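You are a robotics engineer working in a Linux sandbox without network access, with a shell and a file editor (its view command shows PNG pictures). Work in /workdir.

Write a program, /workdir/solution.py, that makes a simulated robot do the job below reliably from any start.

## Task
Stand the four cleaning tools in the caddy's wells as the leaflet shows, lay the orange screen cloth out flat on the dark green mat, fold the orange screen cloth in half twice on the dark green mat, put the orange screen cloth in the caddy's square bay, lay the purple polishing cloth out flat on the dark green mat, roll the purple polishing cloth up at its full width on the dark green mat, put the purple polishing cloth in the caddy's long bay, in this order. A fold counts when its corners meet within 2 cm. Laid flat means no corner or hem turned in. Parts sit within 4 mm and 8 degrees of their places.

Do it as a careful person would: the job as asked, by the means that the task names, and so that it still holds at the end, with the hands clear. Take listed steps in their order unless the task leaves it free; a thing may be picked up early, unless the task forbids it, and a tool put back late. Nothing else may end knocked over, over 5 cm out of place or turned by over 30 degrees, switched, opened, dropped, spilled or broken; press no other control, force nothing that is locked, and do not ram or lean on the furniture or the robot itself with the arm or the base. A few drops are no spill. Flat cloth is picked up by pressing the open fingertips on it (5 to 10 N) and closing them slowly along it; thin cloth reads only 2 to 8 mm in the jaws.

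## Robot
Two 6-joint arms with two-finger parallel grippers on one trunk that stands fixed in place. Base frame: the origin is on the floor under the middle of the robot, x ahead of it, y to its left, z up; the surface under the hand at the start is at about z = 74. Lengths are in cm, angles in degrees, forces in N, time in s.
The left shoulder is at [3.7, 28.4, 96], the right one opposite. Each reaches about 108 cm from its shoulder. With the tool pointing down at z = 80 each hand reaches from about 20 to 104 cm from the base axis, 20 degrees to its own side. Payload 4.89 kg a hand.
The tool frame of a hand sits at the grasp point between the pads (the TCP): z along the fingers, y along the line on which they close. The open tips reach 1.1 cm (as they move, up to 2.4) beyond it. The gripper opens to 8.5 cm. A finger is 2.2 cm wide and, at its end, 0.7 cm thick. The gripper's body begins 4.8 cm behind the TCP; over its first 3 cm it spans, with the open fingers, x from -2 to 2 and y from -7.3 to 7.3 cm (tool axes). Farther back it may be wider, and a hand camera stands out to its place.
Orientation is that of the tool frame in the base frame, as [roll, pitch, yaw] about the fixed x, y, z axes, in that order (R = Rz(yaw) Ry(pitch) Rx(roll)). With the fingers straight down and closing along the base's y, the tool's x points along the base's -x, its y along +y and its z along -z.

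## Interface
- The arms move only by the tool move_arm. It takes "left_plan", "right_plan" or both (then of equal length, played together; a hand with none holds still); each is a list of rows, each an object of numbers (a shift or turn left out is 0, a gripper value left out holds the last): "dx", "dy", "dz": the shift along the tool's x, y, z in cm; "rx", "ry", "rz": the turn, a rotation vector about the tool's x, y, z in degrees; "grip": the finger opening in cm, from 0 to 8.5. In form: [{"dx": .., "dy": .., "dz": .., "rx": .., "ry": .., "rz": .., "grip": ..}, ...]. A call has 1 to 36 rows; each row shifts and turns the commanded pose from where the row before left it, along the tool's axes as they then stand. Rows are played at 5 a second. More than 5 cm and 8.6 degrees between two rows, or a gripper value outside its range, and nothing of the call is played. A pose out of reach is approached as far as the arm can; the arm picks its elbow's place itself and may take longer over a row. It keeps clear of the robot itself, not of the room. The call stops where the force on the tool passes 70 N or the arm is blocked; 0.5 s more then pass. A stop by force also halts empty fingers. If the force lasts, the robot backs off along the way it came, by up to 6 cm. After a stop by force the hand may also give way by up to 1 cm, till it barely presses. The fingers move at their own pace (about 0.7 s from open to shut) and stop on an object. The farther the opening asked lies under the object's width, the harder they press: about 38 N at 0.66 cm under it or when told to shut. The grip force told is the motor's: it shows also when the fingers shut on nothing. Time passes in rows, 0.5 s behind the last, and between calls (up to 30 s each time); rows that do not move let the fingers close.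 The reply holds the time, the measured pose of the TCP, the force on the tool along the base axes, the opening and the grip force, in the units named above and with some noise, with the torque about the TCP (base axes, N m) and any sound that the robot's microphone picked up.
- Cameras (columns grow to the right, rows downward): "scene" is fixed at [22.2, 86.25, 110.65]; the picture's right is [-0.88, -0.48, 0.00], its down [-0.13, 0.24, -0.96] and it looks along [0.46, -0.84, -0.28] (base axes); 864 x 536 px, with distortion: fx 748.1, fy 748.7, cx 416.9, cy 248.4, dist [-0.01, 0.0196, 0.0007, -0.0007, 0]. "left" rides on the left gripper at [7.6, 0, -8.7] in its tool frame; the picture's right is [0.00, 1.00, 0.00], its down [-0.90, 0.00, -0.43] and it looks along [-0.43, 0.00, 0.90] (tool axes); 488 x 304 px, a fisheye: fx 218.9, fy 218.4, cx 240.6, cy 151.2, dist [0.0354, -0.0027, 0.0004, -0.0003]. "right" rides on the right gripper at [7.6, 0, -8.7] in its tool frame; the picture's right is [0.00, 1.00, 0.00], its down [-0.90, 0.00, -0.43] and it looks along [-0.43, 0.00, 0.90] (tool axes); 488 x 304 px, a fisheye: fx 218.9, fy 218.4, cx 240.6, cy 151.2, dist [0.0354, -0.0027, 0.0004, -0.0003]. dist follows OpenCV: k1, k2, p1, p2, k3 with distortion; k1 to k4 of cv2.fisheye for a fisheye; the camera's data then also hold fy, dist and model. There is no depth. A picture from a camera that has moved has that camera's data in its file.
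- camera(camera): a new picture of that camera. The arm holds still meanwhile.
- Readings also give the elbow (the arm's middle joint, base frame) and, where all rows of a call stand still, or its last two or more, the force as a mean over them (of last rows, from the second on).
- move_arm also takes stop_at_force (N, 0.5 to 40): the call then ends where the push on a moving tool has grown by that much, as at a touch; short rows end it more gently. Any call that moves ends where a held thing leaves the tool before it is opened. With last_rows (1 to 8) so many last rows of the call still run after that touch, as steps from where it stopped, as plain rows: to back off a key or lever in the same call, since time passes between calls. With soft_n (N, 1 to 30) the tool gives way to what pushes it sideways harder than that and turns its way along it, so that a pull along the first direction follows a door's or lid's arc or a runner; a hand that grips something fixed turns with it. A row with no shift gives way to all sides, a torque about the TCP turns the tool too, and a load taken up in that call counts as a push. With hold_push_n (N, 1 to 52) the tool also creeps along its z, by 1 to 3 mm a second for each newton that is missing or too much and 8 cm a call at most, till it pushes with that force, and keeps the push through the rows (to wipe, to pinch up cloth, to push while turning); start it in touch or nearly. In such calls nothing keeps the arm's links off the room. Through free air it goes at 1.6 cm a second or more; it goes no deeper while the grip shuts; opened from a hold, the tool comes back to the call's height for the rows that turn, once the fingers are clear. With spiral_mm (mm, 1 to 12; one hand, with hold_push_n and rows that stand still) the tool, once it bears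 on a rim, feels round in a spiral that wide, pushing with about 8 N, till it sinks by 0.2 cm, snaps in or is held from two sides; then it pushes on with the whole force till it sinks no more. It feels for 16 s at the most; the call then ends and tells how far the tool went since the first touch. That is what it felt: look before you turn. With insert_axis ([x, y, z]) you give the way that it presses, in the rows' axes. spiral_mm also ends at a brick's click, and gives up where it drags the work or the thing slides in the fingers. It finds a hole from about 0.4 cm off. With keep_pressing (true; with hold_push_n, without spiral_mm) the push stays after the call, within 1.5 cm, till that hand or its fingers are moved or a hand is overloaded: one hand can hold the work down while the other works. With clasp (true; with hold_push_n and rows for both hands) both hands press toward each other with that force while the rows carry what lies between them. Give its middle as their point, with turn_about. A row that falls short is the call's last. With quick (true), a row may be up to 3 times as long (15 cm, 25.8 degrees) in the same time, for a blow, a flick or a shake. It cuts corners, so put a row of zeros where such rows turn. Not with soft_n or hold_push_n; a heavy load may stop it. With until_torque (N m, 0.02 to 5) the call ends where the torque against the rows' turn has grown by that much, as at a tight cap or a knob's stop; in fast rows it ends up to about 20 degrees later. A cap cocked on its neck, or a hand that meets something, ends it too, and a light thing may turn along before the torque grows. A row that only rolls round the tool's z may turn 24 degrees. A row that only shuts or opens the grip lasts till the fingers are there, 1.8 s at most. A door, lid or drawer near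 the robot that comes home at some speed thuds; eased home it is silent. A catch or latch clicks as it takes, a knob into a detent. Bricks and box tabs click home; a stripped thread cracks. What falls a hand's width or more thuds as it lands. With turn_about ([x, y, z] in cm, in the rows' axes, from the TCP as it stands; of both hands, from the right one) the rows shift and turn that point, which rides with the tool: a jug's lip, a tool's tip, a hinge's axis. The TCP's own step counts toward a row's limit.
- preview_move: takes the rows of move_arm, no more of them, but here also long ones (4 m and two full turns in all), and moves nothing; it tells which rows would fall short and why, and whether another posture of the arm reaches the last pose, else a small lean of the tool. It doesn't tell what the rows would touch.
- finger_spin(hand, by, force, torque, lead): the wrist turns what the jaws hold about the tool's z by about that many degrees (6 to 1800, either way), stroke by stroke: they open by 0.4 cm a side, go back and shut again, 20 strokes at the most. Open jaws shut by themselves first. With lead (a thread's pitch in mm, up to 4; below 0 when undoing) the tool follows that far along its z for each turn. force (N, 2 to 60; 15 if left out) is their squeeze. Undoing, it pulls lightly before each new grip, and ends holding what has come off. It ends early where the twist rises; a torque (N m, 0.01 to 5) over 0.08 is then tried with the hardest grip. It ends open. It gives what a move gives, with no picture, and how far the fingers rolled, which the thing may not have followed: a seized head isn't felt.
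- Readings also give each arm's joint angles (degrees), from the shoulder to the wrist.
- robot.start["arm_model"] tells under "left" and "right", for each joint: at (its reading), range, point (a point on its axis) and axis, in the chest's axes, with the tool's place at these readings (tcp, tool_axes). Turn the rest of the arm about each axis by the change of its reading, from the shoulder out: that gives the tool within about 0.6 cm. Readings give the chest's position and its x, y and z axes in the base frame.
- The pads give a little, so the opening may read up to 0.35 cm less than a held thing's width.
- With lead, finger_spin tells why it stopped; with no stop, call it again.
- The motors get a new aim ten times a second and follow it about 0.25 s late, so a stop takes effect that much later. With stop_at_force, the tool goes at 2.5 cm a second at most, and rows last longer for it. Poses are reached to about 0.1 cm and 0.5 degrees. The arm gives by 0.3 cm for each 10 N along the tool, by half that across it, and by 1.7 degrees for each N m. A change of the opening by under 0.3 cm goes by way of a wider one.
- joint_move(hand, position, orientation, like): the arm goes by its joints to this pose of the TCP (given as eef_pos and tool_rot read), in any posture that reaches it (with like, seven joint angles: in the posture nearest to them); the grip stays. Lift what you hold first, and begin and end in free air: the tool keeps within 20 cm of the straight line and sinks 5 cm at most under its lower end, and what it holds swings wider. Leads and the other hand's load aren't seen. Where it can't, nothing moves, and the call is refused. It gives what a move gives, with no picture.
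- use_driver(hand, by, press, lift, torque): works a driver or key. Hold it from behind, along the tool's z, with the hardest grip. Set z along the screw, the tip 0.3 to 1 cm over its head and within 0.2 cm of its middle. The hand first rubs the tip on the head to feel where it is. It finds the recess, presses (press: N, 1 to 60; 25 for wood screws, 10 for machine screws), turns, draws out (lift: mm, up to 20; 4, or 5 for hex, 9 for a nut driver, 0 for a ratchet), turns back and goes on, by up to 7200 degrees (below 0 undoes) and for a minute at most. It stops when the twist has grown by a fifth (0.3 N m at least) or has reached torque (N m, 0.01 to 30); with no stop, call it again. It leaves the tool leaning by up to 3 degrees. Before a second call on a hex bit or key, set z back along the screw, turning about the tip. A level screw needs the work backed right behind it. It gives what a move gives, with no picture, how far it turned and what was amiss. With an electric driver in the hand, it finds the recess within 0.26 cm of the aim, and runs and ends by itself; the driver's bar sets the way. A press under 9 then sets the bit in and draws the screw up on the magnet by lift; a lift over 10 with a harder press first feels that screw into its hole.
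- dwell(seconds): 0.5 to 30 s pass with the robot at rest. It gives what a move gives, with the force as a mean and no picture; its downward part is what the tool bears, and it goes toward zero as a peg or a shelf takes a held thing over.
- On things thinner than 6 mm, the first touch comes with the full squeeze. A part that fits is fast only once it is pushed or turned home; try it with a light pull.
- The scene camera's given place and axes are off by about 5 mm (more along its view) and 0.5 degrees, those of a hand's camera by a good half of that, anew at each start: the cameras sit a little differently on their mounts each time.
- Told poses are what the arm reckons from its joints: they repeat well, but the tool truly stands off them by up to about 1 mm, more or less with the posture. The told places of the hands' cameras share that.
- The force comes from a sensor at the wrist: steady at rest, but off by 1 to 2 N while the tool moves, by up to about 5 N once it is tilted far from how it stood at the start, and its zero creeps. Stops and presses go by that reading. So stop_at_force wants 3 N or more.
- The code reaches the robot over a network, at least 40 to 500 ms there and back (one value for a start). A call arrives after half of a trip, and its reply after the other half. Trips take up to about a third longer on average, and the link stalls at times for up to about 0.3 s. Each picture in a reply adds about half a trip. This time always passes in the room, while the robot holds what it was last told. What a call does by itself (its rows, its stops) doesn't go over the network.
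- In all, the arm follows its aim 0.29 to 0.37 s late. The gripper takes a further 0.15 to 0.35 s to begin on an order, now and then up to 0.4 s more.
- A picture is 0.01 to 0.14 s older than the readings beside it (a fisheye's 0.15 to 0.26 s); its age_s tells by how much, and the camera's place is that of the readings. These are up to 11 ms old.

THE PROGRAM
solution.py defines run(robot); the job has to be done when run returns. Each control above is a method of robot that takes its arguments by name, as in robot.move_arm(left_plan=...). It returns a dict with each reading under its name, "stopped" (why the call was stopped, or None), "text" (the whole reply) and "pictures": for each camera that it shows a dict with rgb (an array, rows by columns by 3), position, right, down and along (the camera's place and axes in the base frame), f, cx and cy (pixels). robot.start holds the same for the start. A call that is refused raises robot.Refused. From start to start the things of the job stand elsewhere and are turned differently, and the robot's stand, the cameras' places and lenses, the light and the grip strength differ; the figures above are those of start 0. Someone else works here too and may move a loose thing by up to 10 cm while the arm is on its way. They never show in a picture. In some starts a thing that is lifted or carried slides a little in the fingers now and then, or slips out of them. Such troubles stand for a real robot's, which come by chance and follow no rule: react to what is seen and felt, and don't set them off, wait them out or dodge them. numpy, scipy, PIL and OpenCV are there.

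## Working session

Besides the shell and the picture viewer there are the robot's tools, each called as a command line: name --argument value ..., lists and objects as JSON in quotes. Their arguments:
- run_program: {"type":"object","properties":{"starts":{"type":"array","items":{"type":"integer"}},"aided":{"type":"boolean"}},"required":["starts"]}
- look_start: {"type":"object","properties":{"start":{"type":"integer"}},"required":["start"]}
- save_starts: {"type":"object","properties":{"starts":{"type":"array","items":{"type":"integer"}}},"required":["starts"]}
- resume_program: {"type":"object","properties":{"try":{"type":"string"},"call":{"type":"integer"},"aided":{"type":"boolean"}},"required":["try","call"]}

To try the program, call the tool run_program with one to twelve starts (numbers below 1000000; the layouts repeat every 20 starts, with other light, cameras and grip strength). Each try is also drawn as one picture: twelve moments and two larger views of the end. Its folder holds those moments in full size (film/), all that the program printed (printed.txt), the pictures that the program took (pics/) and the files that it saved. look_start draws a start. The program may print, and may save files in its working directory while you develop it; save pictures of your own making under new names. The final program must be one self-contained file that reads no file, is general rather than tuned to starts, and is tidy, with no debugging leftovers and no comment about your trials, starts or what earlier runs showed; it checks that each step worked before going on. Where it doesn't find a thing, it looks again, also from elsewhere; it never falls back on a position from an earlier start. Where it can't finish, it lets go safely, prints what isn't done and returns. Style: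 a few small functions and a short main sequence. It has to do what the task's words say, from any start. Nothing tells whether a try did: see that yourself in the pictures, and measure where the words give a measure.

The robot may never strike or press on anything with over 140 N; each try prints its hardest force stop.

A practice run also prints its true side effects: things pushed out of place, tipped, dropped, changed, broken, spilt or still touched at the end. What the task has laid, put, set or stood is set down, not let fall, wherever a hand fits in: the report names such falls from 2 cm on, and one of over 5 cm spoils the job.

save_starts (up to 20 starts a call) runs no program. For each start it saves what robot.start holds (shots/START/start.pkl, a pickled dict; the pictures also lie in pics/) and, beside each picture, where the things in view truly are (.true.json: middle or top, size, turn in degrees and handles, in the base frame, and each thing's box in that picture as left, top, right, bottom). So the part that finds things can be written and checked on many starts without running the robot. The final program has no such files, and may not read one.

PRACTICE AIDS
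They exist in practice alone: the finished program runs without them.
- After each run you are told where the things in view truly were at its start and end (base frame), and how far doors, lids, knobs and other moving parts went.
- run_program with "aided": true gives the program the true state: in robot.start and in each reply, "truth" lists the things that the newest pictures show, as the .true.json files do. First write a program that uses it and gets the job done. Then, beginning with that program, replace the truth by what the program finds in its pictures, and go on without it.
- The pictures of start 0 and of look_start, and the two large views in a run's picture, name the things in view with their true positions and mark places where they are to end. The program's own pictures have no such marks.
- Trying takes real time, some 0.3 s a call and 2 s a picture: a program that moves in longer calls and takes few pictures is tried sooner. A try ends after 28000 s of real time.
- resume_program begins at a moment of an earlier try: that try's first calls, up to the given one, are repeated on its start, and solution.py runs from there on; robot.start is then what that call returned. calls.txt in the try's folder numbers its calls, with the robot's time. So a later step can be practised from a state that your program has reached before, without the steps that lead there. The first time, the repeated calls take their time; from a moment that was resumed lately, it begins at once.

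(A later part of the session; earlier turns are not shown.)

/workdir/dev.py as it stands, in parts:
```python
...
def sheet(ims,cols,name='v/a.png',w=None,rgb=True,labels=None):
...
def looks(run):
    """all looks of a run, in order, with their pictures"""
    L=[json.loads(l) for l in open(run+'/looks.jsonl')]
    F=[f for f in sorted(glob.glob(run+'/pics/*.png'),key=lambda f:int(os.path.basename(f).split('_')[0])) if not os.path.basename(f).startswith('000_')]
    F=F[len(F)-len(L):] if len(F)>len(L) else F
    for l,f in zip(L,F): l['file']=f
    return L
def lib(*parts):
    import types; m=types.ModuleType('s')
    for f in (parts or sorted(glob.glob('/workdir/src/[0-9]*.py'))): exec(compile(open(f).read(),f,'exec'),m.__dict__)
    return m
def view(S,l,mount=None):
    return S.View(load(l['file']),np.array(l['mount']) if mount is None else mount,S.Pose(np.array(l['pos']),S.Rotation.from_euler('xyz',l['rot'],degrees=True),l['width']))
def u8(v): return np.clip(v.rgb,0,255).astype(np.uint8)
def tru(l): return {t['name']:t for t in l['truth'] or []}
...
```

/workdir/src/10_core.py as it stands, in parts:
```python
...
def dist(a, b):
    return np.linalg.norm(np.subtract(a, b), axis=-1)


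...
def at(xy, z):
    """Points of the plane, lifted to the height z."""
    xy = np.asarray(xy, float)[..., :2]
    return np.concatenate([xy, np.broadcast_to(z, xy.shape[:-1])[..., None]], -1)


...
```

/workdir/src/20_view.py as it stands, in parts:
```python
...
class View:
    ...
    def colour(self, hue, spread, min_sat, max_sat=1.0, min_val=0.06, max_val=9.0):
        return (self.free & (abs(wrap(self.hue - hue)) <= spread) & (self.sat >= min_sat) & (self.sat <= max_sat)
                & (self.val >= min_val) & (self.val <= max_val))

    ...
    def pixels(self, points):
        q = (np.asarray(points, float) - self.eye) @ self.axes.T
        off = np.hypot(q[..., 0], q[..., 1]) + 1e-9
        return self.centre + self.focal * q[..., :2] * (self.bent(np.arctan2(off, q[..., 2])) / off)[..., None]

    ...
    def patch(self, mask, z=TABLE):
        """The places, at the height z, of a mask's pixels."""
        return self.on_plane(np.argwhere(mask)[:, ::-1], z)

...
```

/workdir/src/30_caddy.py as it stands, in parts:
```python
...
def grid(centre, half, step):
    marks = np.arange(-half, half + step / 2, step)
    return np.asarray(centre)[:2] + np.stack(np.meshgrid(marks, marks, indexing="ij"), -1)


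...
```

```bash
cd /workdir && cat src/40_tools.py src/50_cloth.py src/dbg.py src/main_t.py dev.py
```

```text
# ---------------------------------------------------------------- looking round

def spare_reach(hand, pos, rot):
    """How much farther the arm could stretch at this pose; negative if it doesn't get there."""
    axes = rot.as_matrix()
    wrist = pos - 24.2 * axes[:, 2] - [6, 42 * SIDE[hand], 96]
    azimuth = bearing(wrist) + SIDE[hand] * np.degrees(np.arcsin(12.3 / max(np.hypot(*wrist[:2]), 13)))
    across = at(heading(azimuth + 90), 0)
    link = unit(np.cross(axes[:, 2], across))
    if link @ axes[:, 0] > 0.97:            # the last joint is at its end
        return -10.0
    return 81.0 - np.linalg.norm(wrist - across * (wrist @ across) - 10 * link)


def reachable(hand, pos, rot):
    """The pose, drawn towards the arm's base as far as it takes to reach it."""
    pos = np.array(pos, float)
    for _ in range(40):
        if spare_reach(hand, pos, rot) > 1:
            break
        pos[:2] -= unit(pos[:2] - [6, 42 * SIDE[hand]])
    return Pose(pos, rot)


def travel(rig, goals, height=TRAVEL):
    """Takes hands up, across and down to their poses."""
    paths = {}
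    for hand, goal in goals.items():
        start = rig.pos(hand)
        paths[hand] = [Pose(at(start, max(start[2], height))),
                       Pose(at(goal.pos, max(goal.pos[2], height)), goal.rot, goal.grip), Pose(goal.pos)]
    return rig.move(paths)


def resting(hand, mat):
    return Pose(at(mat.centre + [-8, 42 * SIDE[hand]], TABLE + 30), facing(), OPEN)


def look_from(rig, hand, xy, height, yaw=0.0, lean=10.0):
    travel(rig, {hand: reachable(hand, at(xy, TABLE + height), facing(yaw, lean))._replace(grip=OPEN)})
    return rig.look(hand)


def survey(rig):
    """Finds the mat and trues the hand cameras on its edges. Gives its frame and the views taken."""
    rough = None
    for fallback in ((62, 0), (50, -12), (75, 12), (50, 12), (75, -12)):
        seen = np.vstack([view.patch(largest(green(view))) for view in map(rig.look, HANDS)])
        middle = np.percentile(seen, [2, 98], axis=0).mean(0) if len(seen) > 2000 else np.array(fallback, float)
        travel(rig, {"left": resting("left", Frame(middle, 0)),
                     "right": Pose(at(middle - [0, 8], TABLE + 38), facing(0, 10), OPEN)})
        views = {hand: [rig.look(hand)] for hand in HANDS}
        rough = spot_mat(views["right"][0])
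        if rough:
            break
    if not rough:
        raise Failed("the mat was not found")
    for x, y, height, yaw, lean in ((-9, 19, 22, -25, 0), (12, 20, 23, 35, 15), (0, 28, 26, -75, 5)):
        travel(rig, {h: reachable(h, at(rough[0].centre + [x, y * SIDE[h]], TABLE + height), facing(yaw * SIDE[h], lean))
                     for h in HANDS})
        for hand in HANDS:
            views[hand].append(rig.look(hand))
    rig.mount, mat, _ = calibrate(views, *rough)
    return mat, views["right"] + views["left"]


def find_caddy(rig, near):
    """The caddy's frame, from a view of the right hand straight over it."""
    for shift in ((0, 0), (0, 0), (-12, 0), (12, 0), (0, -15), (0, 15)):
        caddy = spot_caddy(look_from(rig, "right", np.add(near, shift), 26), np.add(near, shift))
        if caddy and dist(caddy.centre, np.add(near, shift)) > 8:
            caddy = spot_caddy(look_from(rig, "right", caddy.centre, 26), caddy.centre)
        if caddy:
            return caddy
    raise Failed("the caddy was not found")


# ---------------------------------------------------------------- standing the tools in their wells

CARRY = 14.3                 # a carried tool's foot is this high over the table, above the other tools


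def hand_balls(opening):
    """Balls (x, y, z, radius in the tool frame) that enclose the fingers, the gripper and its camera."""
    half, tip = opening / 2, tip_reach(opening)
    fingers = [(0, half + 0.6, tip - 1.2, 1.2), (0, half + 0.8, tip - 3, 1.4), (0, half + 1.8, -2.8, 1.9),
               (0, half / 2 + 3.4, -6.5, 2.1)]
    return np.array(fingers + [(x, -y, z, r) for x, y, z, r in fingers]
                    + [(0, 0, -11, 4.3), (0, 0, -16, 4.5), (0, 0, -22, 5.5), (8.3, 0, -10.2, 2.8)])


def tool_balls(tool, stance):
    return np.array([(*(stance.foot + height * stance.axis), radius) for _, profile in tool.parts
                     for height, radius in [*profile, np.mean(profile, 0)]])


def clearance(pose, obstacles):
    """The gap between the hand at a pose and the nearest of some balls."""
    balls = hand_balls(pose.grip)
    middles = pose.pos + pose.rot.apply(balls[:, :3])
    return np.min(dist(middles[:, None], obstacles[:, :3]) - balls[:, 3:] - obstacles[:, 3], initial=9.0)


def best_turn(hand, point, rot, opening, obstacles):
    """The roomiest way to hold the hand, turned about the vertical, at a point and above it; and its merit."""
    def merit(turn):
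        pose = Pose(point, Rotation.from_euler("z", turn, degrees=True) * rot, opening)
        room = min(clearance(pose._replace(pos=point + UP * rise), obstacles) for rise in (0, 3))
        reach = min(spare_reach(hand, point + UP * rise, pose.rot) for rise in (0, CARRY))
        yaw = abs(lean_and_yaw(pose.rot)[3])
        return min(room, 2.0) + 2 * min(reach, 0) - yaw / 200 - 9 * (yaw > 150), pose
    return max(map(merit, range(0, 360, 10)), key=lambda option: option[0])


def plan_grasp(tool, stance, well, obstacles):
    """The right hand's pose to take a standing tool: upright if reach allows, else leaning."""
    options = []
    for lean in (0, -12, -24, -36, -45):
        merit, pose = best_turn("right", stance.foot + UP * tool.hold, facing(0, lean), tool.width + 2.4, obstacles)
        onward, _ = best_turn("right", at(well, FLOOR + tool.hold), pose.rot, tool.width + 1.2, obstacles)
        options.append((min(merit, onward) + lean / 30, pose))
    return max(options, key=lambda option: option[0])[1]


def holding(held, rot, foot):
    """The hand's pose that brings the foot of the held tool to a point."""
    return Pose(foot - rot.apply(held.foot), rot)


def let_go(rig, hand, opening):
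    rig.grip(hand, opening, rows=3)
    rig.move({hand: reachable(hand, at(rig.pos(hand), max(rig.pos(hand)[2], TABLE + 17)), rig.rot(hand))})


def lift_tool(rig, tool, stance, grasp):
    """Comes down on a tool, grips and lifts it. Gives its stance in the tool frame, or None."""
    over = grasp.pos + UP * (length(tool) + 2.8 - tool.hold if stance.axis[2] else 5)
    travel(rig, {"right": grasp._replace(pos=over)}, TABLE + 16.5)
    rig.move({"right": grasp}, stop_at_force=5)
    if dist(rig.pos("right"), grasp.pos) < 0.8:
        rig.grip("right", min(tool.width, 2 * girth(tool)) - 1.2, rows=4)
        back = rig.rot("right").inv()
        held = Stance(back.apply(stance.foot - rig.pos("right")) * [1, 0, 1], back.apply(stance.axis))
        say(rig, 'width', rig.width("right"))  #DEV
        if abs(rig.width("right") - tool.width) < 0.9:
            high = reachable("right", grasp.pos + UP * CARRY, grasp.rot)
            if not rig.move({"right": [Pose(grasp.pos + UP), high]}, speed=15):
                return held
    let_go(rig, "right", grasp.grip)
    return None


def after_sliding(rig, view, tool, held):
    """The held tool's stance in the tool frame as the hand's camera shows it, or None if it is gone."""
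    pos, rot = rig.pos("right"), rig.rot("right")
    likeness = Likeness(tool, [view], pos)
    score, slide = max((likeness(Stance(pos + rot.apply(held.foot - s * held.axis), rot.apply(held.axis))), s)
                       for s in np.arange(-1, 6, 0.2))
    say(rig, 'slide', float(slide), float(score)) if abs(slide) > 0.5 or score < 0.55 else 0  #DEV
    if score < 0.25:
        return None
    return held._replace(foot=held.foot - slide * held.axis) if slide > 0.7 else held


def take_tool(rig, tool, stance, well, obstacles):
    """Looks closely at a standing tool from two places and takes it, unless it has moved."""
    grasp = plan_grasp(tool, stance, well, obstacles)
    sideways = grasp.rot.apply([0, 1, 0])
    over = at(grasp.pos, TABLE + 16.5)
    aside = over + at(turned(sideways[:2], -90), 0) * 5 + sideways * np.copysign(7, sideways @ (rig.pos("right") - over))
    views = []
    for place in (aside, over):
        travel(rig, {"right": reachable("right", place, grasp.rot)._replace(grip=OPEN)}, TABLE + 16.5)
        views.append(rig.look("right"))
    (seen, score), (last, _) = spot_standing(tool, views), spot_standing(tool, views[1:])
    if score < 0.35 or not last or max(dist(seen.foot, stance.foot), 3 * dist(seen.foot, last.foot)) > 2:
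        say(rig, 'moved?', float(score), seen and seen.foot, last and last.foot)  #DEV
        return None
    stance = sharpened(tool, views, seen)
    say(rig, tool.name, float(score), terr(rig, tool.name, stance.foot))  #DEV
    return lift_tool(rig, tool, stance, grasp._replace(pos=stance.foot + UP * tool.hold))


def insert_tool(rig, tool, held, caddy, obstacles):
    """Carries the held tool to its well and lowers it in. Gives the caddy's frame as last seen."""
    for _ in range(4):
        seat = at(placed(caddy, tool.well), FLOOR + tool.hold)
        rot = best_turn("right", seat, rig.rot("right"), tool.width + 1.2, obstacles)[1].rot
        rot = Rotation.align_vectors([UP], [rot.apply(held.axis)])[0] * rot
        held = after_sliding(rig, rig.look("right"), tool, held)
        if not held or travel(rig, {"right": reachable("right", *holding(held, rot, at(caddy.centre, TABLE + CARRY))[:2])},
                              TABLE + CARRY - rot.apply(held.foot)[2]):
            break
        view = rig.look("right")
        caddy, held = spot_caddy(view, caddy.centre) or caddy, after_sliding(rig, view, tool, held)
        well = placed(caddy, tool.well)
        if not held or rig.move({"right": [holding(held, rot, at(well, z)) for z in (TABLE + CARRY, WELL_RIM + 3)]}):
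            break
        again, share = fit_rims(rig.look("right"), caddy)
        say(rig, 'over well', placed(again, tool.well) - well, float(share), terr(rig, tool.name, well))  #DEV
        if share > 0.4 and dist(placed(again, tool.well), well) < 0.4:
            mouth, bottom = (holding(held, rot, at(well, z)) for z in (WELL_RIM + 0.5, FLOOR - 0.5))
            rig.move({"right": [mouth, bottom]}, speed=2.2, stop_at_force=4)
            say(rig, 'down', rig.pos("right") - bottom.pos)  #DEV
            if rig.pos("right")[2] > bottom.pos[2] + 0.85 and rig.width("right") > tool.width - 0.9:
                rig.still("right", 3, hold_push_n=8, spiral_mm=4, insert_axis=rot.inv().apply(-UP).tolist())
                say(rig, 'spiral', rig.pos("right") - bottom.pos)  #DEV
            break
    else:
        set_tool_down(rig, tool, held, rig.rot("right"), standing(placed(caddy, SQUARE_BAY), FLOOR))
    let_go(rig, "right", tool.width + 1.2)
    return caddy


def seated(rig, tool, caddy):
    """Looks whether a tool stands on the floor of its well. Gives that and the caddy's frame."""
    for yaw in (0, 60, -60):
        view = look_from(rig, "right", placed(caddy, tool.well) - heading(yaw) * 3, 19, yaw, 0)
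        caddy = spot_caddy(view, caddy.centre) or caddy
        well = placed(caddy, tool.well)
        likeness = Likeness(above(tool, WELL_RIM - FLOOR), [view], at(well, FLOOR + 7))
        score, rise = max((likeness(standing(well, FLOOR + z)), z) for z in (0, 1.5, 3))
        say(rig, 'seated', float(score), rise, terr(rig, tool.name, well))  #DEV
        if score > 0.3 and rise == 0:
            return True, caddy
    return False, caddy


def set_tool_down(rig, tool, held, rot, stance):
    pose = holding(held, rot, stance.foot)
    if not travel(rig, {"right": Pose(pose.pos + UP * 3, rot)}):
        rig.move({"right": Pose(pose.pos - UP, rot)}, speed=2, stop_at_force=4)
    let_go(rig, "right", 2 * girth(tool) + 2.5)


def raise_fallen(rig, tool, stance, mat, obstacles):
    """Stands a fallen tool up on a free spot; if it lies badly for that, lays it down better first."""
    spots = grid(mat.centre - [4, 4], 10, 2).reshape(-1, 2)
    spot = max(spots, key=lambda p: min(dist(p, obstacles[:, :2]).min(), 17) - dist(p, (6, -42)) / 20)
    direction, opening = bearing(stance.axis), 2 * girth(tool) + 2.6
    grasp = Pose(at(stance.foot + stance.axis * (5 if girth(tool) > 2 else 6.5), TABLE + 2.7), facing(direction, 45), opening)
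    easy = min(spare_reach("right", grasp.pos + UP * rise, grasp.rot) for rise in (0, CARRY)) > 0
    if easy and abs(direction) < 150 and clearance(grasp, obstacles) > 0.5:
        rot, goal = best_turn("right", at(spot, TABLE + 7), facing(0, -45), opening, obstacles)[1].rot, standing(spot)
    else:
        grasp = Pose(at(stance.foot + stance.axis * 4.5, TABLE + 2.6), facing(wrap(direction, 180)), opening)
        rot, goal = facing(wrap(direction, 180) - direction - 115), lying(tool, spot, -115)
    say(rig, 'fallen', tool.name, stance.foot, float(direction), goal.axis, terr(rig, tool.name, stance.foot + stance.axis * length(tool) / 2))  #DEV
    held = lift_tool(rig, tool, stance, grasp)
    if held:
        set_tool_down(rig, tool, held, rot, goal)


def find_tool(rig, tool, mat, near):
    """A tool's stance, from pairs of views: round where it was, then over the rest of the table."""
    for place in (near, *(mat.centre + shift for shift in ((0, -22), (0, -50), (0, 5), (18, -8)))):
        stance = None
        for _ in range(2):
            stance = spot_tool(tool, [look_from(rig, "right", place[:2] + [2, side], 22) for side in (-7, 7)])
            if not stance or dist(stance.foot[:2], place[:2]) < 13:
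                break
            place = stance.foot
        if stance:
            return stance
    raise Failed(f"the {tool.name} was not found")


def stand_tools(rig, mat, caddy, views):
    """Stands each tool in its well, in the leaflet's order. Gives the caddy's frame."""
    stances = {tool.name: spot_tool(tool, views) or find_tool(rig, tool, mat, mat.centre) for tool in TOOLS}
    for tool in TOOLS:
        for _ in range(8):
            stance = stances[tool.name]
            obstacles = np.vstack([tool_balls(t, stances[t.name]) for t in TOOLS if t is not tool])
            if stance.axis[2] == 0:
                raise_fallen(rig, tool, stance, mat, obstacles)
            elif held := take_tool(rig, tool, stance, placed(caddy, tool.well), obstacles):
                done, caddy = seated(rig, tool, insert_tool(rig, tool, held, caddy, obstacles))
                if done:
                    stances[tool.name] = standing(placed(caddy, tool.well), FLOOR)
                    break
            stances[tool.name] = find_tool(rig, tool, mat, rig.pos("right"))
        else:
            raise Failed(f"the {tool.name} does not stand in its well")
    return caddy


# ---------------------------------------------------------------- seeing cloth

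Cloth = namedtuple("Cloth", "name colour size")
ORANGE = Cloth("orange screen cloth", (22, 10, 0.55, 1.0, 0.15), (25.0, 25.0))
PURPLE = Cloth("purple polishing cloth", (272, 45, 0.15, 1.0, 0.03), (20.0, 30.0))
< truncated lines 293-388 >
...)), gaps.max(), area(points) / np.prod(full)


# ---------------------------------------------------------------- handling cloth

SHUT_ON_CLOTH = TABLE + 2.55         # the TCP's height when the shut fingers stand on flat cloth


def upright_as_possible(hand, tip, yaw, rises=(0,)):
    """The hand's pose with its shut fingertips at a point, the wrist leaning back as far as reach needs."""
    for lean in range(0, 50, 3):
        rot = leaning(np.array([6, 42 * SIDE[hand]]) - tip[:2], lean) * facing(yaw)
        pos = tip - rot.apply([0, 0, tip_reach(0)])
        if min(spare_reach(hand, pos + UP * rise, rot) for rise in rises) > 0.3:
            break
    return Pose(pos, rot)


def yaw_across(hand, closing):
    """The yaw at which a hand closes along a direction, with its camera to the robot or to its own side."""
    return wrap(bearing(closing) + 90 + 35 * SIDE[hand], 180) - 35 * SIDE[hand]


def pinch(rig, grips, opening=3.6):
    """Presses open fingertips on cloth and closes them along it; grips gives each hand's place and yaw."""
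    def tips(z):
        return {h: upright_as_possible(h, at(xy, z), yaw, (0, TABLE + 5 - z))._replace(grip=opening)
                for h, (xy, yaw) in grips.items()}

    rig.move(tips(TABLE + 14))
    rig.move(tips(TABLE + 2.2))
    rig.move(tips(TABLE - 0.5), speed=4, stop_at_force=4)
    say(rig, 'touch', [(rig.pos(h)[2].item(), rig.force(h)[2].item()) for h in grips])  #DEV
    rig.play({h: [{"dz": 0.002, "grip": g} for g in [opening] * 3 + np.linspace(opening, 0, 9).tolist()] + [{}] * 3
              for h in grips}, hold_push_n=7)
    say(rig, 'pinched', [(rig.pos(h)[2].item(), rig.force(h)[2].item(), rig.width(h)) for h in grips])  #DEV
    return all(rig.width(h) > 0.08 for h in grips)


def release(rig, hands, opening=3.6):
    rig.grip(hands, opening, rows=1)
    rig.move({h: [Pose(rig.pos(h) + UP * 4), reachable(h, rig.pos(h) + UP * 12, rig.rot(h))] for h in hands}, speed=15)


def drag_out(rig, points, cloth, mat):
    """Lifts the cloth by an outlying bit and trails it onto the mat, which draws a corner out."""
    centre = points.mean(0)
    hand = "left" if centre[1] > mat.centre[1] - 12 else "right"
    tips = [(c.merit * 6, c.point) for c in corners_of(points)] + [(0, p) for p in points[::6]]
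    tip = max(tips, key=lambda t: t[0] + dist(t[1], centre) + min(spare_reach(hand, at(t[1], TABLE + 6), DOWN), 0))[1]
    inward = unit(points[dist(points, tip) < 5].mean(0) - tip)
    yaw = yaw_across(hand, turned(inward, 90))
    if pinch(rig, {hand: (tip + inward * 2.8, yaw)}, 4.5):
        hang = np.hypot(*cloth.size)
        way = [at(centre, TABLE + 18)] + [at(mat.centre + [-4, y], TABLE + z)
                                          for y, z in ((22, hang + 2), (17, hang - 5), (-4, 10), (-16, 0.8))]
        yaws = [yaw, *[yaw + wrap(90 - bearing(inward)) * 0] * 4]
        rig.move({hand: [upright_as_possible(hand, p, y) for p, y in zip(way, yaws)]}, speed=20)
    release(rig, [hand], 5)


def edge_to_hold(points, cloth):
    """The likeliest stretch of the cloth's own edge, as its two ends, anticlockwise; or None."""
    corners, options = corners_of(points), []
    for a in corners:
        for run, ends in zip(a.runs, (slice(None), slice(None, None, -1))):
            span = np.linalg.norm(run)
            if span > 14:
                options.append((0.45 * a.merit * min(span / cloth.size[0], 1), np.array([a.point, a.point + run])[ends]))
        for b in corners:
            span, way = dist(a.point, b.point), unit(b.point - a.point)
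            aligned = min(a.ways[0] @ way, -b.ways[1] @ way)
            for side, liking in zip(cloth.size, (1.0, 0.7)):
                if 14 < span < side + 1.5 and aligned > 0.8:
                    options.append((liking * np.sqrt(a.merit * b.merit) * aligned * min(span / side, 1),
                                    np.array([a.point, b.point])))
    merit, ends = max(options, key=lambda option: option[0], default=(0, None))
    return ends if merit > 0.15 else None


def edge_grips(ends, along=2.7, inward=1.3):
    """Each hand's place and yaw for holding an edge, given anticlockwise, near its two ends."""
    way = unit(ends[1] - ends[0])
    places = ends + np.outer([along, -along], way) + turned(way, 90) * inward
    if way[1] > 0:
        places = places[::-1]
    return {h: (xy, wrap(bearing(way) + 90, 180)) for h, xy in zip(HANDS, places)}


def abreast(middle, z, span, yaw=0.0):
    """Poses with both hands' fingertips side by side."""
    return {h: upright_as_possible(h, at(middle + heading(yaw + 90) * SIDE[h] * span / 2, z), yaw) for h in HANDS}


def in_step(stations):
    return {h: [station[h] for station in stations] for h in stations[0]}


def fingertip(rig, hand):
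    return rig.pos(hand) + rig.rot(hand).apply([0, 0, tip_reach(0)])


def lay_by_edge(rig, ends, cloth, mat):
    """Lifts the cloth by an edge, draws that taut, and trails the cloth down onto the middle of the mat."""
    grips = edge_grips(ends)
    (left, yaw), (right, _) = grips.values()
    forward = np.sign(ends[1][1] - ends[0][1])          # the held edge leads, away from the robot or towards it
    if pinch(rig, grips):
        span, start, top = dist(left, right), mat.centre - [14 * forward, 0], TABLE + cloth.size[1] + 4
        body = (left + right) / 2 - heading(yaw) * forward * 6
        stopped = rig.move(in_step([abreast(body, TABLE + 16, span, yaw), abreast(mat.centre - [4, 0], top, span)]))
        if not stopped:
            rig.move({h: Pose(rig.pos(h) + [0, SIDE[h] * max(cloth.size[1] - 4 - span, 1) / 2, 0]) for h in HANDS},
                     speed=1.5, stop_at_force=3)
            say(rig, 'taut', span, dist(*(fingertip(rig, h) for h in HANDS)), [(rig.force(h)[1].item(), rig.width(h)) for h in HANDS])  #DEV
            span = dist(*(fingertip(rig, h) for h in HANDS)) - 0.3
            hang = cloth.size[1 if span < np.mean(cloth.size) - 6 else 0] - 1.3
            end = hang / 2 - 0.6
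            way = [(-20, hang + 3), (-17, hang - 2), (end - 9, 5), (end - 2.5, 1), (end, 0.25)]
            rig.move(in_step([abreast(mat.centre + [x * forward, 0], TABLE + z, span) for x, z in way]), speed=13)
            rig.look('left')  #DEV
    release(rig, HANDS)


def lay_flat(rig, cloth, mat, near):
    for _ in range(5):
        points = find_cloth(rig, cloth, mat, near)
        near = mat.centre
        corner_gaps, edge_gap, share = unevenness(points, cloth)
        say(rig, cloth.name[:6], corner_gaps, float(edge_gap), float(share), fitted_sheet(points)[1], tcloth(rig, cloth))  #DEV
        if corner_gaps.max() < 1.2 and share > 0.96 and fitted_sheet(points)[1][0] > cloth.size[1] - 2:
            return points
        ends = edge_to_hold(points, cloth) if share > 0.42 else None
        if ends is None:
            drag_out(rig, points, cloth, mat)
        else:
            say(rig, 'edge', ends)  #DEV
            lay_by_edge(rig, ends, cloth, mat)
    return find_cloth(rig, cloth, mat, near)



# ---- DEV ONLY
import time, pickle, json
_T0=time.time()
def log(*a):
    with open('log.txt','a') as o: print(*a,file=o)
_move,_look=Rig.play,Rig.look
def _m(self,rows,**o):
    r=_move(self,rows,**o)
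    if r and 'as much as was asked' not in r: log('   STOP',self.state['clock'],r)
    for l in self.state['text'].split('\n'):
        if not l.startswith(('clock','left_','right_','chest','left joints','right joints','stopped')): log('   TXT',self.state['clock'],l[:250])
    return r
Rig.play=_m
_N=[0]
def _l(self,hand):
    if hand!="scene": self.settle()
    r=self.robot.camera(camera=hand); p=r['pictures'][hand]
    if r.get('truth'):
        self.truth=getattr(self,'truth',{}); self.truth.update({t['name']:t for t in r['truth']})
    import sys
    f=sys._getframe(1); names=[]
    while f and len(names)<4:
        if not f.f_code.co_name.startswith('<'): names.append(f.f_code.co_name)
        f=f.f_back
    with open('looks.jsonl','a') as o:
        o.write(json.dumps(dict(n=_N[0],hand=hand,clock=self.state['clock'],by=names,position=[float(x) for x in p['position']],mount=[float(x) for x in self.mount.get(hand,[])],width=self.state.get(hand+'_grip_width'),pos=self.state.get(hand+'_eef_pos'),rot=self.state.get(hand+'_tool_rot'),truth=r.get('truth')))+'\n')
    _N[0]+=1
    return View(p,self.mount[hand],Pose(self.pos(hand),self.rot(hand),self.width(hand))) if hand!='scene' else None
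Rig.look=_l
def say(rig,*a):
    log(f"[{rig.state['clock']:.0f}s/{time.time()-_T0:.0f} p{_N[0]}]",*[np.round(x,2).tolist() if isinstance(x,(np.ndarray,float)) else x for x in a])
def init_truth(rig):
    rig.truth={t['name']:t for t in rig.robot.start.get('truth',[])}
def terr(rig,name,p):
    t=getattr(rig,'truth',{}).get(name)
    return '' if not t else f"true-est {np.round(np.array(t['centre'][:2])-p[:2],2)} z {t.get('foot_top_z')} tilt {t.get('tilt')}"
def tcloth(rig,c):
    t=getattr(rig,'truth',{}).get(c.name)
    if not t: return ''
    K=np.array(t['own_corners']); return f"TRUE sides {np.round(dist(K,np.roll(K,1,0)),1)} z {np.round(K[:,2]-74,1)} top {t['top_z']-74:.1f} open {t['lies_open']}"
def run(robot):
    rig=Rig(robot)
    mat,views=survey(rig); say(rig,mat)
    travel(rig, {"left": resting("left", mat)})
    caddy = find_caddy(rig, mat.centre + [3, -47])
    caddy=stand_tools(rig,mat,caddy,views); say(rig,'done')
    pickle.dump((rig.mount,tuple(mat),tuple(caddy)),open('state.pkl','wb'))
    travel(rig, {"right": resting("right", mat)})
    # cloth physics trial
    for name in ('orange screen cloth','purple polishing cloth'):
        rig.look('left'); t=rig.truth[name]
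        look_from(rig,'left',np.array(t['centre'][:2])+[2,0],20); t=rig.truth[name]
        c=np.array(t['centre']); K=np.array(t['own_corners']); k=K[np.argmax(dist(K[:,:2],c[:2])-2*(K[:,2]-74)-np.maximum(0,K[:,0]-92))]
        d=unit(c[:2]-k[:2]); p=k[:2]+d*2.5
        rot=facing(wrap(bearing(d)+90,180))
        travel(rig,{'left':Pose(at(p,TABLE+5),rot,4)},TABLE+12)
        rig.move({'left':Pose(at(p,TABLE+1.5),rot)},stop_at_force=5); say(rig,'touch',rig.pos('left'))
        rig.grip('left',0,8,hold_push_n=7); say(rig,'shut',rig.pos('left'),rig.width('left'))
        rig.look('left')
        rig.move({'left':[Pose(at(c-[3,0,0],TABLE+25)),Pose(at(mat.centre+[0,-8],TABLE+46),facing())],'right':[Pose(),Pose(at(mat.centre+[-5,-45],TABLE+35),facing(90,-45))]}); say(rig,'up',rig.width('left'))
        rig.look('right'); rig.look('scene'); say(rig,rig.truth[name]['own_corners'])
        rig.move({'left':[Pose(at(mat.centre+[0,-12],TABLE+38)),Pose(at(mat.centre+[0,10],TABLE+14)),Pose(at(mat.centre+[0,24],TABLE+3.5))]},speed=20)
        rig.grip('left',4,1); rig.move({'left':Pose(at(mat.centre+[0,26],TABLE+12))})
        look_from(rig,'left',mat.centre+[0,5],32); say(rig,rig.truth[name]['own_corners'],rig.truth[name]['lies_open'])
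        if 'orange' in name:
            c=np.array(rig.truth[name]['centre'])
            travel(rig,{'left':resting('left',mat),'right':Pose(at(c,TABLE+5),facing(),5)})
            rig.move({'right':Pose(at(c,TABLE+1.5))},stop_at_force=5);rig.grip('right',0,8,hold_push_n=7); say(rig,'shut',rig.pos('right'),rig.width('right'))
            travel(rig,{'right':Pose(at(placed(caddy,SQUARE_BAY),TABLE+8),facing())},TABLE+36); let_go(rig,'right',8.5)
import json,cv2,numpy as np,glob,os,pickle
def load(p):
    d=json.load(open(p.replace('.png','.json')))
    for k in ('position','right','down','along','dist'): d[k]=np.array(d[k],float)
    d['rgb']=cv2.imread(p)[:,:,::-1].copy(); return d
def proj(pic,P):
    P=np.asarray(P,float); q=(P-pic['position'])@np.array([pic['right'],pic['down'],pic['along']]).T
    k=pic['dist']
    if pic['model']=='fisheye':
        r=np.hypot(q[...,0],q[...,1])+1e-9; t=np.arctan2(r,q[...,2]); t2=t*t
        s=t*(1+t2*(k[0]+t2*(k[1]+t2*(k[2]+t2*k[3]))))/r; x,y=q[...,0]*s,q[...,1]*s
    else:
        a,b=q[...,0]/q[...,2],q[...,1]/q[...,2]; r=a*a+b*b; s=1+r*(k[0]+r*(k[1]+r*k[4]))
        x=a*s+2*k[2]*a*b+k[3]*(r+2*a*a); y=b*s+k[2]*(r+2*b*b)+2*k[3]*a*b
    return np.stack([pic['cx']+pic['f']*x,pic['cy']+pic['fy']*y],-1)
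def top(pic,c,half,z,res=0.05,yaw=0):
    """up = +x, left = +y"""
    g=np.arange(half,-half,-res); X,Y=np.meshgrid(g,g,indexing='ij'); a=np.radians(yaw)
    P=np.stack([c[0]+X*np.cos(a)-Y*np.sin(a),c[1]+X*np.sin(a)+Y*np.cos(a),0*X+z],-1)
    uv=proj(pic,P).astype(np.float32)
    return cv2.remap(pic['rgb'],uv[...,0],uv[...,1],cv2.INTER_CUBIC)
def sheet(ims,cols,name='v/a.png',w=None,rgb=True,labels=None):
    if w: ims=[cv2.resize(i,(w,int(round(i.shape[0]*w/i.shape[1]))),interpolation=cv2.INTER_AREA) for i in ims]
    H=max(i.shape[0] for i in ims);W=max(i.shape[1] for i in ims)
    rows=-(-len(ims)//cols); o=np.zeros((rows*H,cols*W,3),np.uint8)
    for k,i in enumerate(ims):
        if i.ndim==2: i=np.dstack([i]*3)
        o[k//cols*H:k//cols*H+i.shape[0],k%cols*W:k%cols*W+i.shape[1]]=i
        if labels: cv2.putText(o,str(labels[k]),(k%cols*W+3,k//cols*H+14),0,.5,(0,0,0),3); cv2.putText(o,str(labels[k]),(k%cols*W+3,k//cols*H+14),0,.5,(255,255,255),1)
    cv2.imwrite(name,o[:,:,::-1] if rgb else o)
def looks(run):
    """all looks of a run, in order, with their pictures"""
    L=[json.loads(l) for l in open(run+'/looks.jsonl')]
    F=[f for f in sorted(glob.glob(run+'/pics/*.png'),key=lambda f:int(os.path.basename(f).split('_')[0])) if not os.path.basename(f).startswith('000_')]
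    F=F[len(F)-len(L):] if len(F)>len(L) else F
    for l,f in zip(L,F): l['file']=f
    return L
def lib(*parts):
    import types; m=types.ModuleType('s')
    for f in (parts or sorted(glob.glob('/workdir/src/[0-9]*.py'))): exec(compile(open(f).read(),f,'exec'),m.__dict__)
    return m
def view(S,l,mount=None):
    return S.View(load(l['file']),np.array(l['mount']) if mount is None else mount,S.Pose(np.array(l['pos']),S.Rotation.from_euler('xyz',l['rot'],degrees=True),l['width']))
def u8(v): return np.clip(v.rgb,0,255).astype(np.uint8)
def tru(l): return {t['name']:t for t in l['truth'] or []}
np.set_printoptions(precision=2,suppress=True,linewidth=200)
def cloth_top(S,l,cloth,half=21,res=.14,marks=True,centre=None):
    v=view(S,l); P,whole=S.spot_cloth(v,cloth); c=centre if centre is not None else (S.middle_of(P) if P is not None else v.eye[:2])
    G=S.grid(c,half,res)[::-1,::-1]; im=np.clip(S.sample(v.rgb,v.pixels(S.at(G,74.2)))*(1.1 if cloth is S.ORANGE else 1.5),0,255).astype(np.uint8)
    px=lambda p:tuple(np.round(((c+half-np.array(p)[:2])/res)[::-1]).astype(int).tolist())
    if marks and P is not None:
        for p in P[::3]: cv2.circle(im,px(p),0,(255,255,255))
        for k in S.corners_of(P): cv2.putText(im,f'{k.merit:.1f}'[1:] if k.merit<.95 else '1',px(k.point),0,.45,(255,255,0))
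        e=S.edge_to_hold(P,cloth)
        if e is not None: cv2.line(im,px(e[0]),px(e[1]),(0,255,255))
    t=tru(l).get(cloth.name)
    if t:
        for k in t['own_corners']: cv2.circle(im,px(k),3,(0,255,0))
    return im
```

```bash
cd /workdir && sed -n 1,105p src/50_cloth.py; ls runs/006_start0; tail -n 60 runs/006_start0/calls.txt | cut -c1-150 | head -30; cat runs/006_start0/log.txt | tail -n 22 | cut -c1-220
```

```text
# ---------------------------------------------------------------- seeing cloth

Cloth = namedtuple("Cloth", "name colour size")
ORANGE = Cloth("orange screen cloth", (22, 10, 0.55, 1.0, 0.15), (25.0, 25.0))
PURPLE = Cloth("purple polishing cloth", (272, 45, 0.15, 1.0, 0.03), (20.0, 30.0))
STEP = 0.25                  # the spacing of an outline's points

# A corner of an outline: the ways along its two edges, how far they run straight, and how true it looks.
Corner = namedtuple("Corner", "point ways runs merit")


def area(points):
    return cv2.contourArea(np.asarray(points, np.float32), True)


def spot_cloth(view, cloth, z=TABLE + 0.2):
    """The cloth's outline on the table, anticlockwise, and whether all of it is in view; or None, False."""
    mask = view.colour(*cloth.colour)
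    mask = ndimage.binary_fill_holes(mask & grown(largest(grown(grown(mask, 1), -3)), 9))
    if mask.sum() < 150:
        return None, False
    fine = cv2.resize(cv2.GaussianBlur(mask.astype(np.float32), (0, 0), 0.6), None, fx=3, fy=3) > 0.5
    contours, _ = cv2.findContours(fine.astype(np.uint8), cv2.RETR_EXTERNAL, cv2.CHAIN_APPROX_NONE)
    points = view.on_plane((max(contours, key=cv2.contourArea)[:, 0] - 1) / 3, z)
    points = ndimage.gaussian_filter1d(points if area(points) > 0 else points[::-1], 2, 0, mode="wrap")
    way = np.cumsum(dist(points, np.roll(points, 1, 0)))
    even = np.stack([np.interp(np.arange(0, way[-1], STEP), way, c, period=way[-1]) for c in points.T], 1)
    whole = not (grown(mask, 2) & ~view.free).any() and not mask[:2].any()
    return even, whole


def middle_of(points):
    return (points.min(0) + points.max(0)) / 2


def straight_run(points):
    """The direction in which a line of points sets out, and how far it keeps straight."""
    count = 10
    while count < len(points) // 2:
        chord = points[count] - points[3]
        if abs((points[3:count] - points[3]) @ turned(unit(chord), 90)).max() > 0.25 + 0.006 * count:
            break
        count += 1
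    return unit(points[min(count, 28) - 3] - points[3]), points[count - 2] - points[0]


def corners_of(points):
    """The outline's corners that may be corners of the cloth itself."""
    def bend(span):
        ahead, behind = np.roll(points, -span, 0) - points, points - np.roll(points, span, 0)
        return wrap(bearing(ahead.T) - bearing(behind.T))

    near, far, corners = bend(4), bend(10), []
    for k in np.flatnonzero((near + far == ndimage.maximum_filter1d(near + far, 15, mode="wrap")) & (far > 50)):
        ways, runs = zip(*(straight_run(line) for line in (np.roll(points, -k, 0), np.roll(points[::-1], k + 1, 0))))
        angle = np.degrees(np.arccos(np.clip(ways[0] @ ways[1], -1, 1)))
        merit = (np.exp(-((angle - 89) / 17) ** 2) * np.clip(near[k] / 70, 0, 1) ** 2
                 * np.prod([min(np.linalg.norm(run) / 7, 1) ** 0.5 for run in runs]))
        corners.append(Corner(points[k] - 0.1 * (ways[0] + ways[1]), ways, runs, merit))
    return corners


def find_cloth(rig, cloth, mat, near, height=30):
    """The outline of the whole cloth, seen from above it."""
    for place in (near, *(mat.centre + shift for shift in ((0, 0), (5, 32), (0, -35)))):
        for rise in (0, 0, 7):
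            hand = "left" if place[1] > mat.centre[1] - 20 else "right"
            goals = {h: resting(h, mat) for h in HANDS}
            goals[hand] = reachable(hand, at(place, TABLE + height + rise), facing(0, 4))._replace(grip=OPEN)
            travel(rig, goals)
            points, whole = spot_cloth(rig.look(hand), cloth)
            if points is None or not 60 < area(points) < 900:
                break
            if whole and dist(middle_of(points), place) < 12:
                return points
            place = middle_of(points)
    raise Failed(f"the {cloth.name} was not found")


def fitted_sheet(points):
    """The frame and size of the rectangle that an outline comes nearest to; its yaw is within 45 degrees."""
    centre, size, yaw = cv2.minAreaRect(points.astype(np.float32))
    size = size if abs(wrap(yaw, 180)) < 45 else size[::-1]
    fit = least_squares(lambda p: (abs(within(Frame(p[:2], p[2]), points)) - p[3:] / 2).max(1),
                        [*centre, wrap(yaw, 90), *size], loss="cauchy", f_scale=0.3).x
    return Frame(fit[:2], fit[2]), fit[3:]


QUARTERS = np.array([(-1, 1), (-1, -1), (1, 1), (1, -1)])     # near left, near right, far left, far right


def sheet_corners(points, sheet):
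    return points[np.argmax(within(sheet, points) @ QUARTERS.T, 0)]


def unevenness(points, cloth):
    """How far an outline falls short of the flat cloth's, at its corners and along its edges."""
    sheet, size = fitted_sheet(points)
    full = np.array(cloth.size if size[0] < size[1] else cloth.size[::-1])
    gaps = -(abs(within(sheet, points)) - full / 2).max(1)
    return dist(sheet_corners(points, sheet), placed(sheet, QUARTERS * full / 2)), gaps.max(), area(points) / np.prod(full)


# ---------------------------------------------------------------- handling cloth

calls.txt
film
film.png
log.txt
looks.jsonl
pics
printed.txt
solution.py
state.pkl
108 188.6 s camera
109 191.8 s move_arm
110 193.0 s dwell
111 193.2 s camera
112 195.4 s move_arm
113 196.7 s dwell
114 196.9 s camera
115 201.2 s move_arm
116 203.0 s move_arm
117 204.3 s move_arm
118 206.8 s move_arm
119 208.0 s dwell
120 208.2 s camera
121 210.2 s move_arm
122 211.4 s dwell
123 211.6 s camera
124 213.6 s move_arm
125 214.8 s dwell
126 215.1 s camera
127 218.0 s move_arm
128 220.3 s move_arm
129 230.9 s move_arm
130 232.2 s dwell
131 232.4 s camera
132 237.9 s move_arm
133 239.1 s dwell
134 239.3 s camera
135 239.6 s camera
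136 244.0 s move_arm
137 245.8 s move_arm
[138s/134 p25] keyboard brush 0.65 true-est [-0.13  0.2 ] z [74.0, 86.1] tilt 0
[146s/138 p25] width 2.27
[157s/149 p28] over well [-0.0, 0.05] 0.72 true-est [-0.24  0.19] z [80.7, 92.9] tilt 2
[161s/153 p28] down [-0.01, 0.01, 0.13]
[168s/159 p29] seated 0.76 0 true-est [-0.01  0.29] z [74.4, 86.5] tilt 0
[176s/166 p31] air blower 0.91 true-est [-0.14  0.15] z [74.0, 86.6] tilt 0
[185s/171 p31] width 3.99
[197s/182 p34] over well [0.06, 0.04] 0.57 true-est [-0.18 -0.03] z [80.4, 93.2] tilt 2
[201s/186 p34] down [0.08, -0.01, 0.51]
[208s/191 p35] seated 0.88 0 true-est [0.04 0.13] z [74.4, 87.0] tilt 0
[208s/191 p35] done
[220s/203 p37] touch [48.58, 46.11, 76.39]
[231s/225 p37] shut [48.56, 46.14, 76.54] 0.24
[238s/242 p38] up 0.24
[239s/249 p40] [[72.9, -4.4, 96.6], [64.5, -5.8, 84.5], [63.6, -11.7, 97.3], [64.9, -5.6, 116.5]]
[251s/269 p41] [[70.6, 5.8, 74.1], [66.8, -6.3, 74.4], [50.5, 7.0, 74.1], [65.1, 27.5, 74.1]] 0.7
[263s/285 p41] shut [65.33, 10.84, 76.5] 0.21
[285s/319 p43] touch [86.73, 25.38, 76.57]
[288s/328 p43] shut [86.76, 25.45, 76.79] 0.45
[295s/346 p44] up 0.38
[296s/351 p46] [[59.2, -7.5, 105.2], [63.9, -7.9, 115.7], [62.2, -4.7, 92.3], [65.8, -9.1, 85.0]]
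[308s/370 p47] [[54.8, 16.9, 76.9], [62.4, 25.8, 77.6], [65.1, 4.6, 74.1], [68.9, -4.4, 74.1]] 0.53
```

View /workdir/start0/pics/000_scene.png

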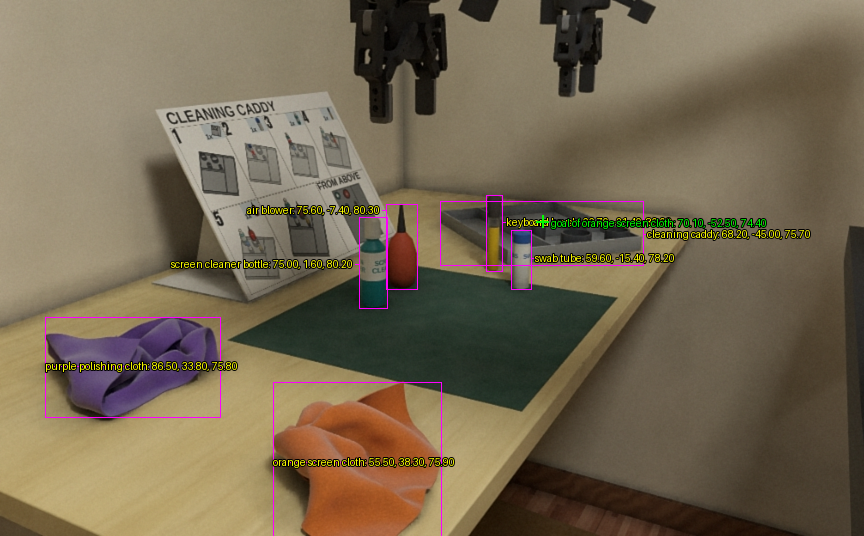

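```bash
cd /workdir && cat > t1.py <<'E'
from dev import *
S=lib()
import glob
for run in sorted(glob.glob('runs/00[456]*')):
    try: L=looks(run)
    except Exception as e: print(run,e); continue
    out=[]
    for l in L:
        if l['hand']!='left' or 'file' not in l: continue
        T=tru(l)
        if not all(c.name in T for c in (S.ORANGE,S.PURPLE)): continue
        v=view(S,l)
        row=[]
        for c in (S.ORANGE,S.PURPLE):
            G=S.grid(np.array(T[c.name]['centre'][:2]),4,.4).reshape(-1,2); px=np.round(v.pixels(S.at(G,75.5))).astype(int)
            ok=(px[:,0]>=0)&(px[:,0]<488)&(px[:,1]>=0)&(px[:,1]<304); px=px[ok]; px=px[v.free[px[:,1],px[:,0]]]
            if len(px)<200: break
            row.append([np.percentile(a[px[:,1],px[:,0]],[8,50,92]) for a in (v.hue,v.sat,v.val)])
        if len(row)==2:
            # false orange: beyond 18 cm from the cloth
            m=v.colour(*S.ORANGE.colour); idx=np.argwhere(m); P=v.patch(m); far=S.dist(P,T[S.ORANGE.name]['centre'][:2])>18
            f=[np.percentile(a[idx[far,0],idx[far,1]],[8,50,92]) for a in (v.hue,v.sat,v.val)] if far.sum()>30 else ''
            print(run[5:],'O',*row[0],'P',*row[1],'F',far.sum(),*f); break
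E
python3 t1.py
```

```text
004_start1 O [20.53 22.78 41.14] [0.4  0.67 0.82] [0.41 0.66 0.8 ] P [275.05 277.89 293.09] [0.22 0.4  0.44] [0.2  0.42 0.5 ] F 3551 [21.75 23.   25.45] [0.55 0.57 0.63] [0.23 0.46 0.64]
004_start14 O [21.3  22.67 28.1 ] [0.55 0.69 0.78] [0.51 0.67 0.78] P [268.15 271.74 276.84] [0.27 0.38 0.47] [0.25 0.41 0.51] F 12329 [21.82 30.23 31.57] [0.58 0.67 0.75] [0.21 0.33 0.41]
004_start16 O [20.9  22.74 36.53] [0.41 0.68 0.78] [0.6  0.75 0.83] P [268.85 271.1  280.03] [0.23 0.41 0.47] [0.27 0.47 0.56] F 12356 [21.29 30.31 31.39] [0.58 0.69 0.76] [0.22 0.35 0.45]
004_start17 O [21.05 22.62 23.52] [0.54 0.73 0.78] [0.59 0.68 0.79] P [266.35 269.54 274.  ] [0.25 0.38 0.45] [0.28 0.43 0.5 ] F 11518 [21.62 30.4  31.68] [0.57 0.65 0.74] [0.21 0.34 0.4 ]
004_start6 O [21.23 22.91 24.05] [0.56 0.74 0.79] [0.42 0.66 0.73] P [271.04 275.19 281.37] [0.27 0.39 0.46] [0.25 0.45 0.54] F 12793 [21.43 29.71 30.83] [0.58 0.68 0.75] [0.21 0.33 0.45]
004_start9 O [21.96 23.62 25.1 ] [0.6  0.75 0.77] [0.64 0.77 0.86] P [269.72 274.25 286.46] [0.21 0.39 0.46] [0.28 0.47 0.55] F 13389 [22.2  29.89 31.24] [0.58 0.67 0.72] [0.21 0.34 0.38]
005_start0 O [21.07 22.96 24.31] [0.58 0.75 0.79] [0.49 0.75 0.87] P [268.49 270.86 277.61] [0.24 0.39 0.47] [0.17 0.42 0.55] F 11676 [22.09 30.81 31.71] [0.59 0.69 0.75] [0.25 0.32 0.42]
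005_start11 O [22.16 23.89 32.77] [0.46 0.74 0.78] [0.67 0.78 0.85] P [268.43 271.33 274.01] [0.29 0.39 0.45] [0.3  0.46 0.57] F 16738 [21.82 29.1  31.16] [0.56 0.68 0.74] [0.2  0.32 0.47]
005_start2 O [21.37 23.83 27.97] [0.6  0.73 0.76] [0.62 0.78 0.8 ] P [269.66 272.19 279.31] [0.21 0.33 0.43] [0.27 0.41 0.56] F 12613 [22.45 30.77 31.72] [0.57 0.65 0.7 ] [0.23 0.36 0.45]
005_start3 O [21.05 22.47 24.17] [0.51 0.7  0.78] [0.59 0.76 0.84] P [267.56 271.19 274.75] [0.25 0.38 0.46] [0.29 0.44 0.51] F 13019 [20.98 30.14 31.41] [0.58 0.67 0.73] [0.23 0.33 0.42]
005_start5 O [21.25 22.51 23.32] [0.71 0.76 0.78] [0.51 0.61 0.66] P [271.13 274.54 280.57] [0.27 0.39 0.47] [0.28 0.43 0.49] F 14770 [21.09 29.28 30.55] [0.56 0.67 0.72] [0.22 0.33 0.5 ]
005_start7 O [19.81 21.18 22.44] [0.64 0.71 0.77] [0.46 0.56 0.65] P [269.08 273.71 284.18] [0.2  0.33 0.44] [0.19 0.31 0.41] F 15737 [21.25 28.77 30.77] [0.57 0.66 0.7 ] [0.19 0.29 0.34]
006_start0 O [21.07 22.97 24.3 ] [0.58 0.75 0.79] [0.49 0.75 0.87] P [268.57 270.87 278.06] [0.24 0.39 0.47] [0.17 0.42 0.55] F 11685 [22.1  30.81 31.71] [0.59 0.69 0.75] [0.25 0.32 0.42]
006_start3 O [21.06 22.46 24.18] [0.51 0.7  0.78] [0.59 0.76 0.84] P [267.59 271.2  274.93] [0.25 0.38 0.46] [0.29 0.44 0.51] F 13027 [20.97 30.14 31.41] [0.58 0.67 0.73] [0.23 0.33 0.42]
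006_start4 O [20.62 23.24 24.5 ] [0.59 0.76 0.79] [0.52 0.71 0.78] P [268.55 271.87 279.8 ] [0.18 0.4  0.46] [0.18 0.45 0.54] F 14218 [21.17 29.06 31.27] [0.56 0.68 0.73] [0.22 0.28 0.45]
006_start9 O [21.74 23.51 25.19] [0.63 0.74 0.77] [0.63 0.75 0.81] P [270.74 275.01 284.56] [0.22 0.35 0.43] [0.26 0.43 0.5 ] F 15895 [22.22 29.31 31.03] [0.57 0.67 0.72] [0.2  0.33 0.39]
```

```bash
cd /workdir && cat > t1.py <<'E'
from dev import *
S=lib()
ims=[]
for run in ['runs/006_start0','runs/006_start4','runs/006_start9']:
    L=looks(run)
    for l in [x for x in L if x['hand']=='left' and x['by'][0] in('run','look_from') and x['clock']>150][:2]:
        v=view(S,l); im=u8(v); m=v.colour(22,6,0.55,1,0.3); o=im.copy(); o[m]=(o[m]*0.5+[0,0,127]).astype(np.uint8); ims+=[o]
sheet(ims,2)
E
python3 t1.py
```

```text
(no output)
```

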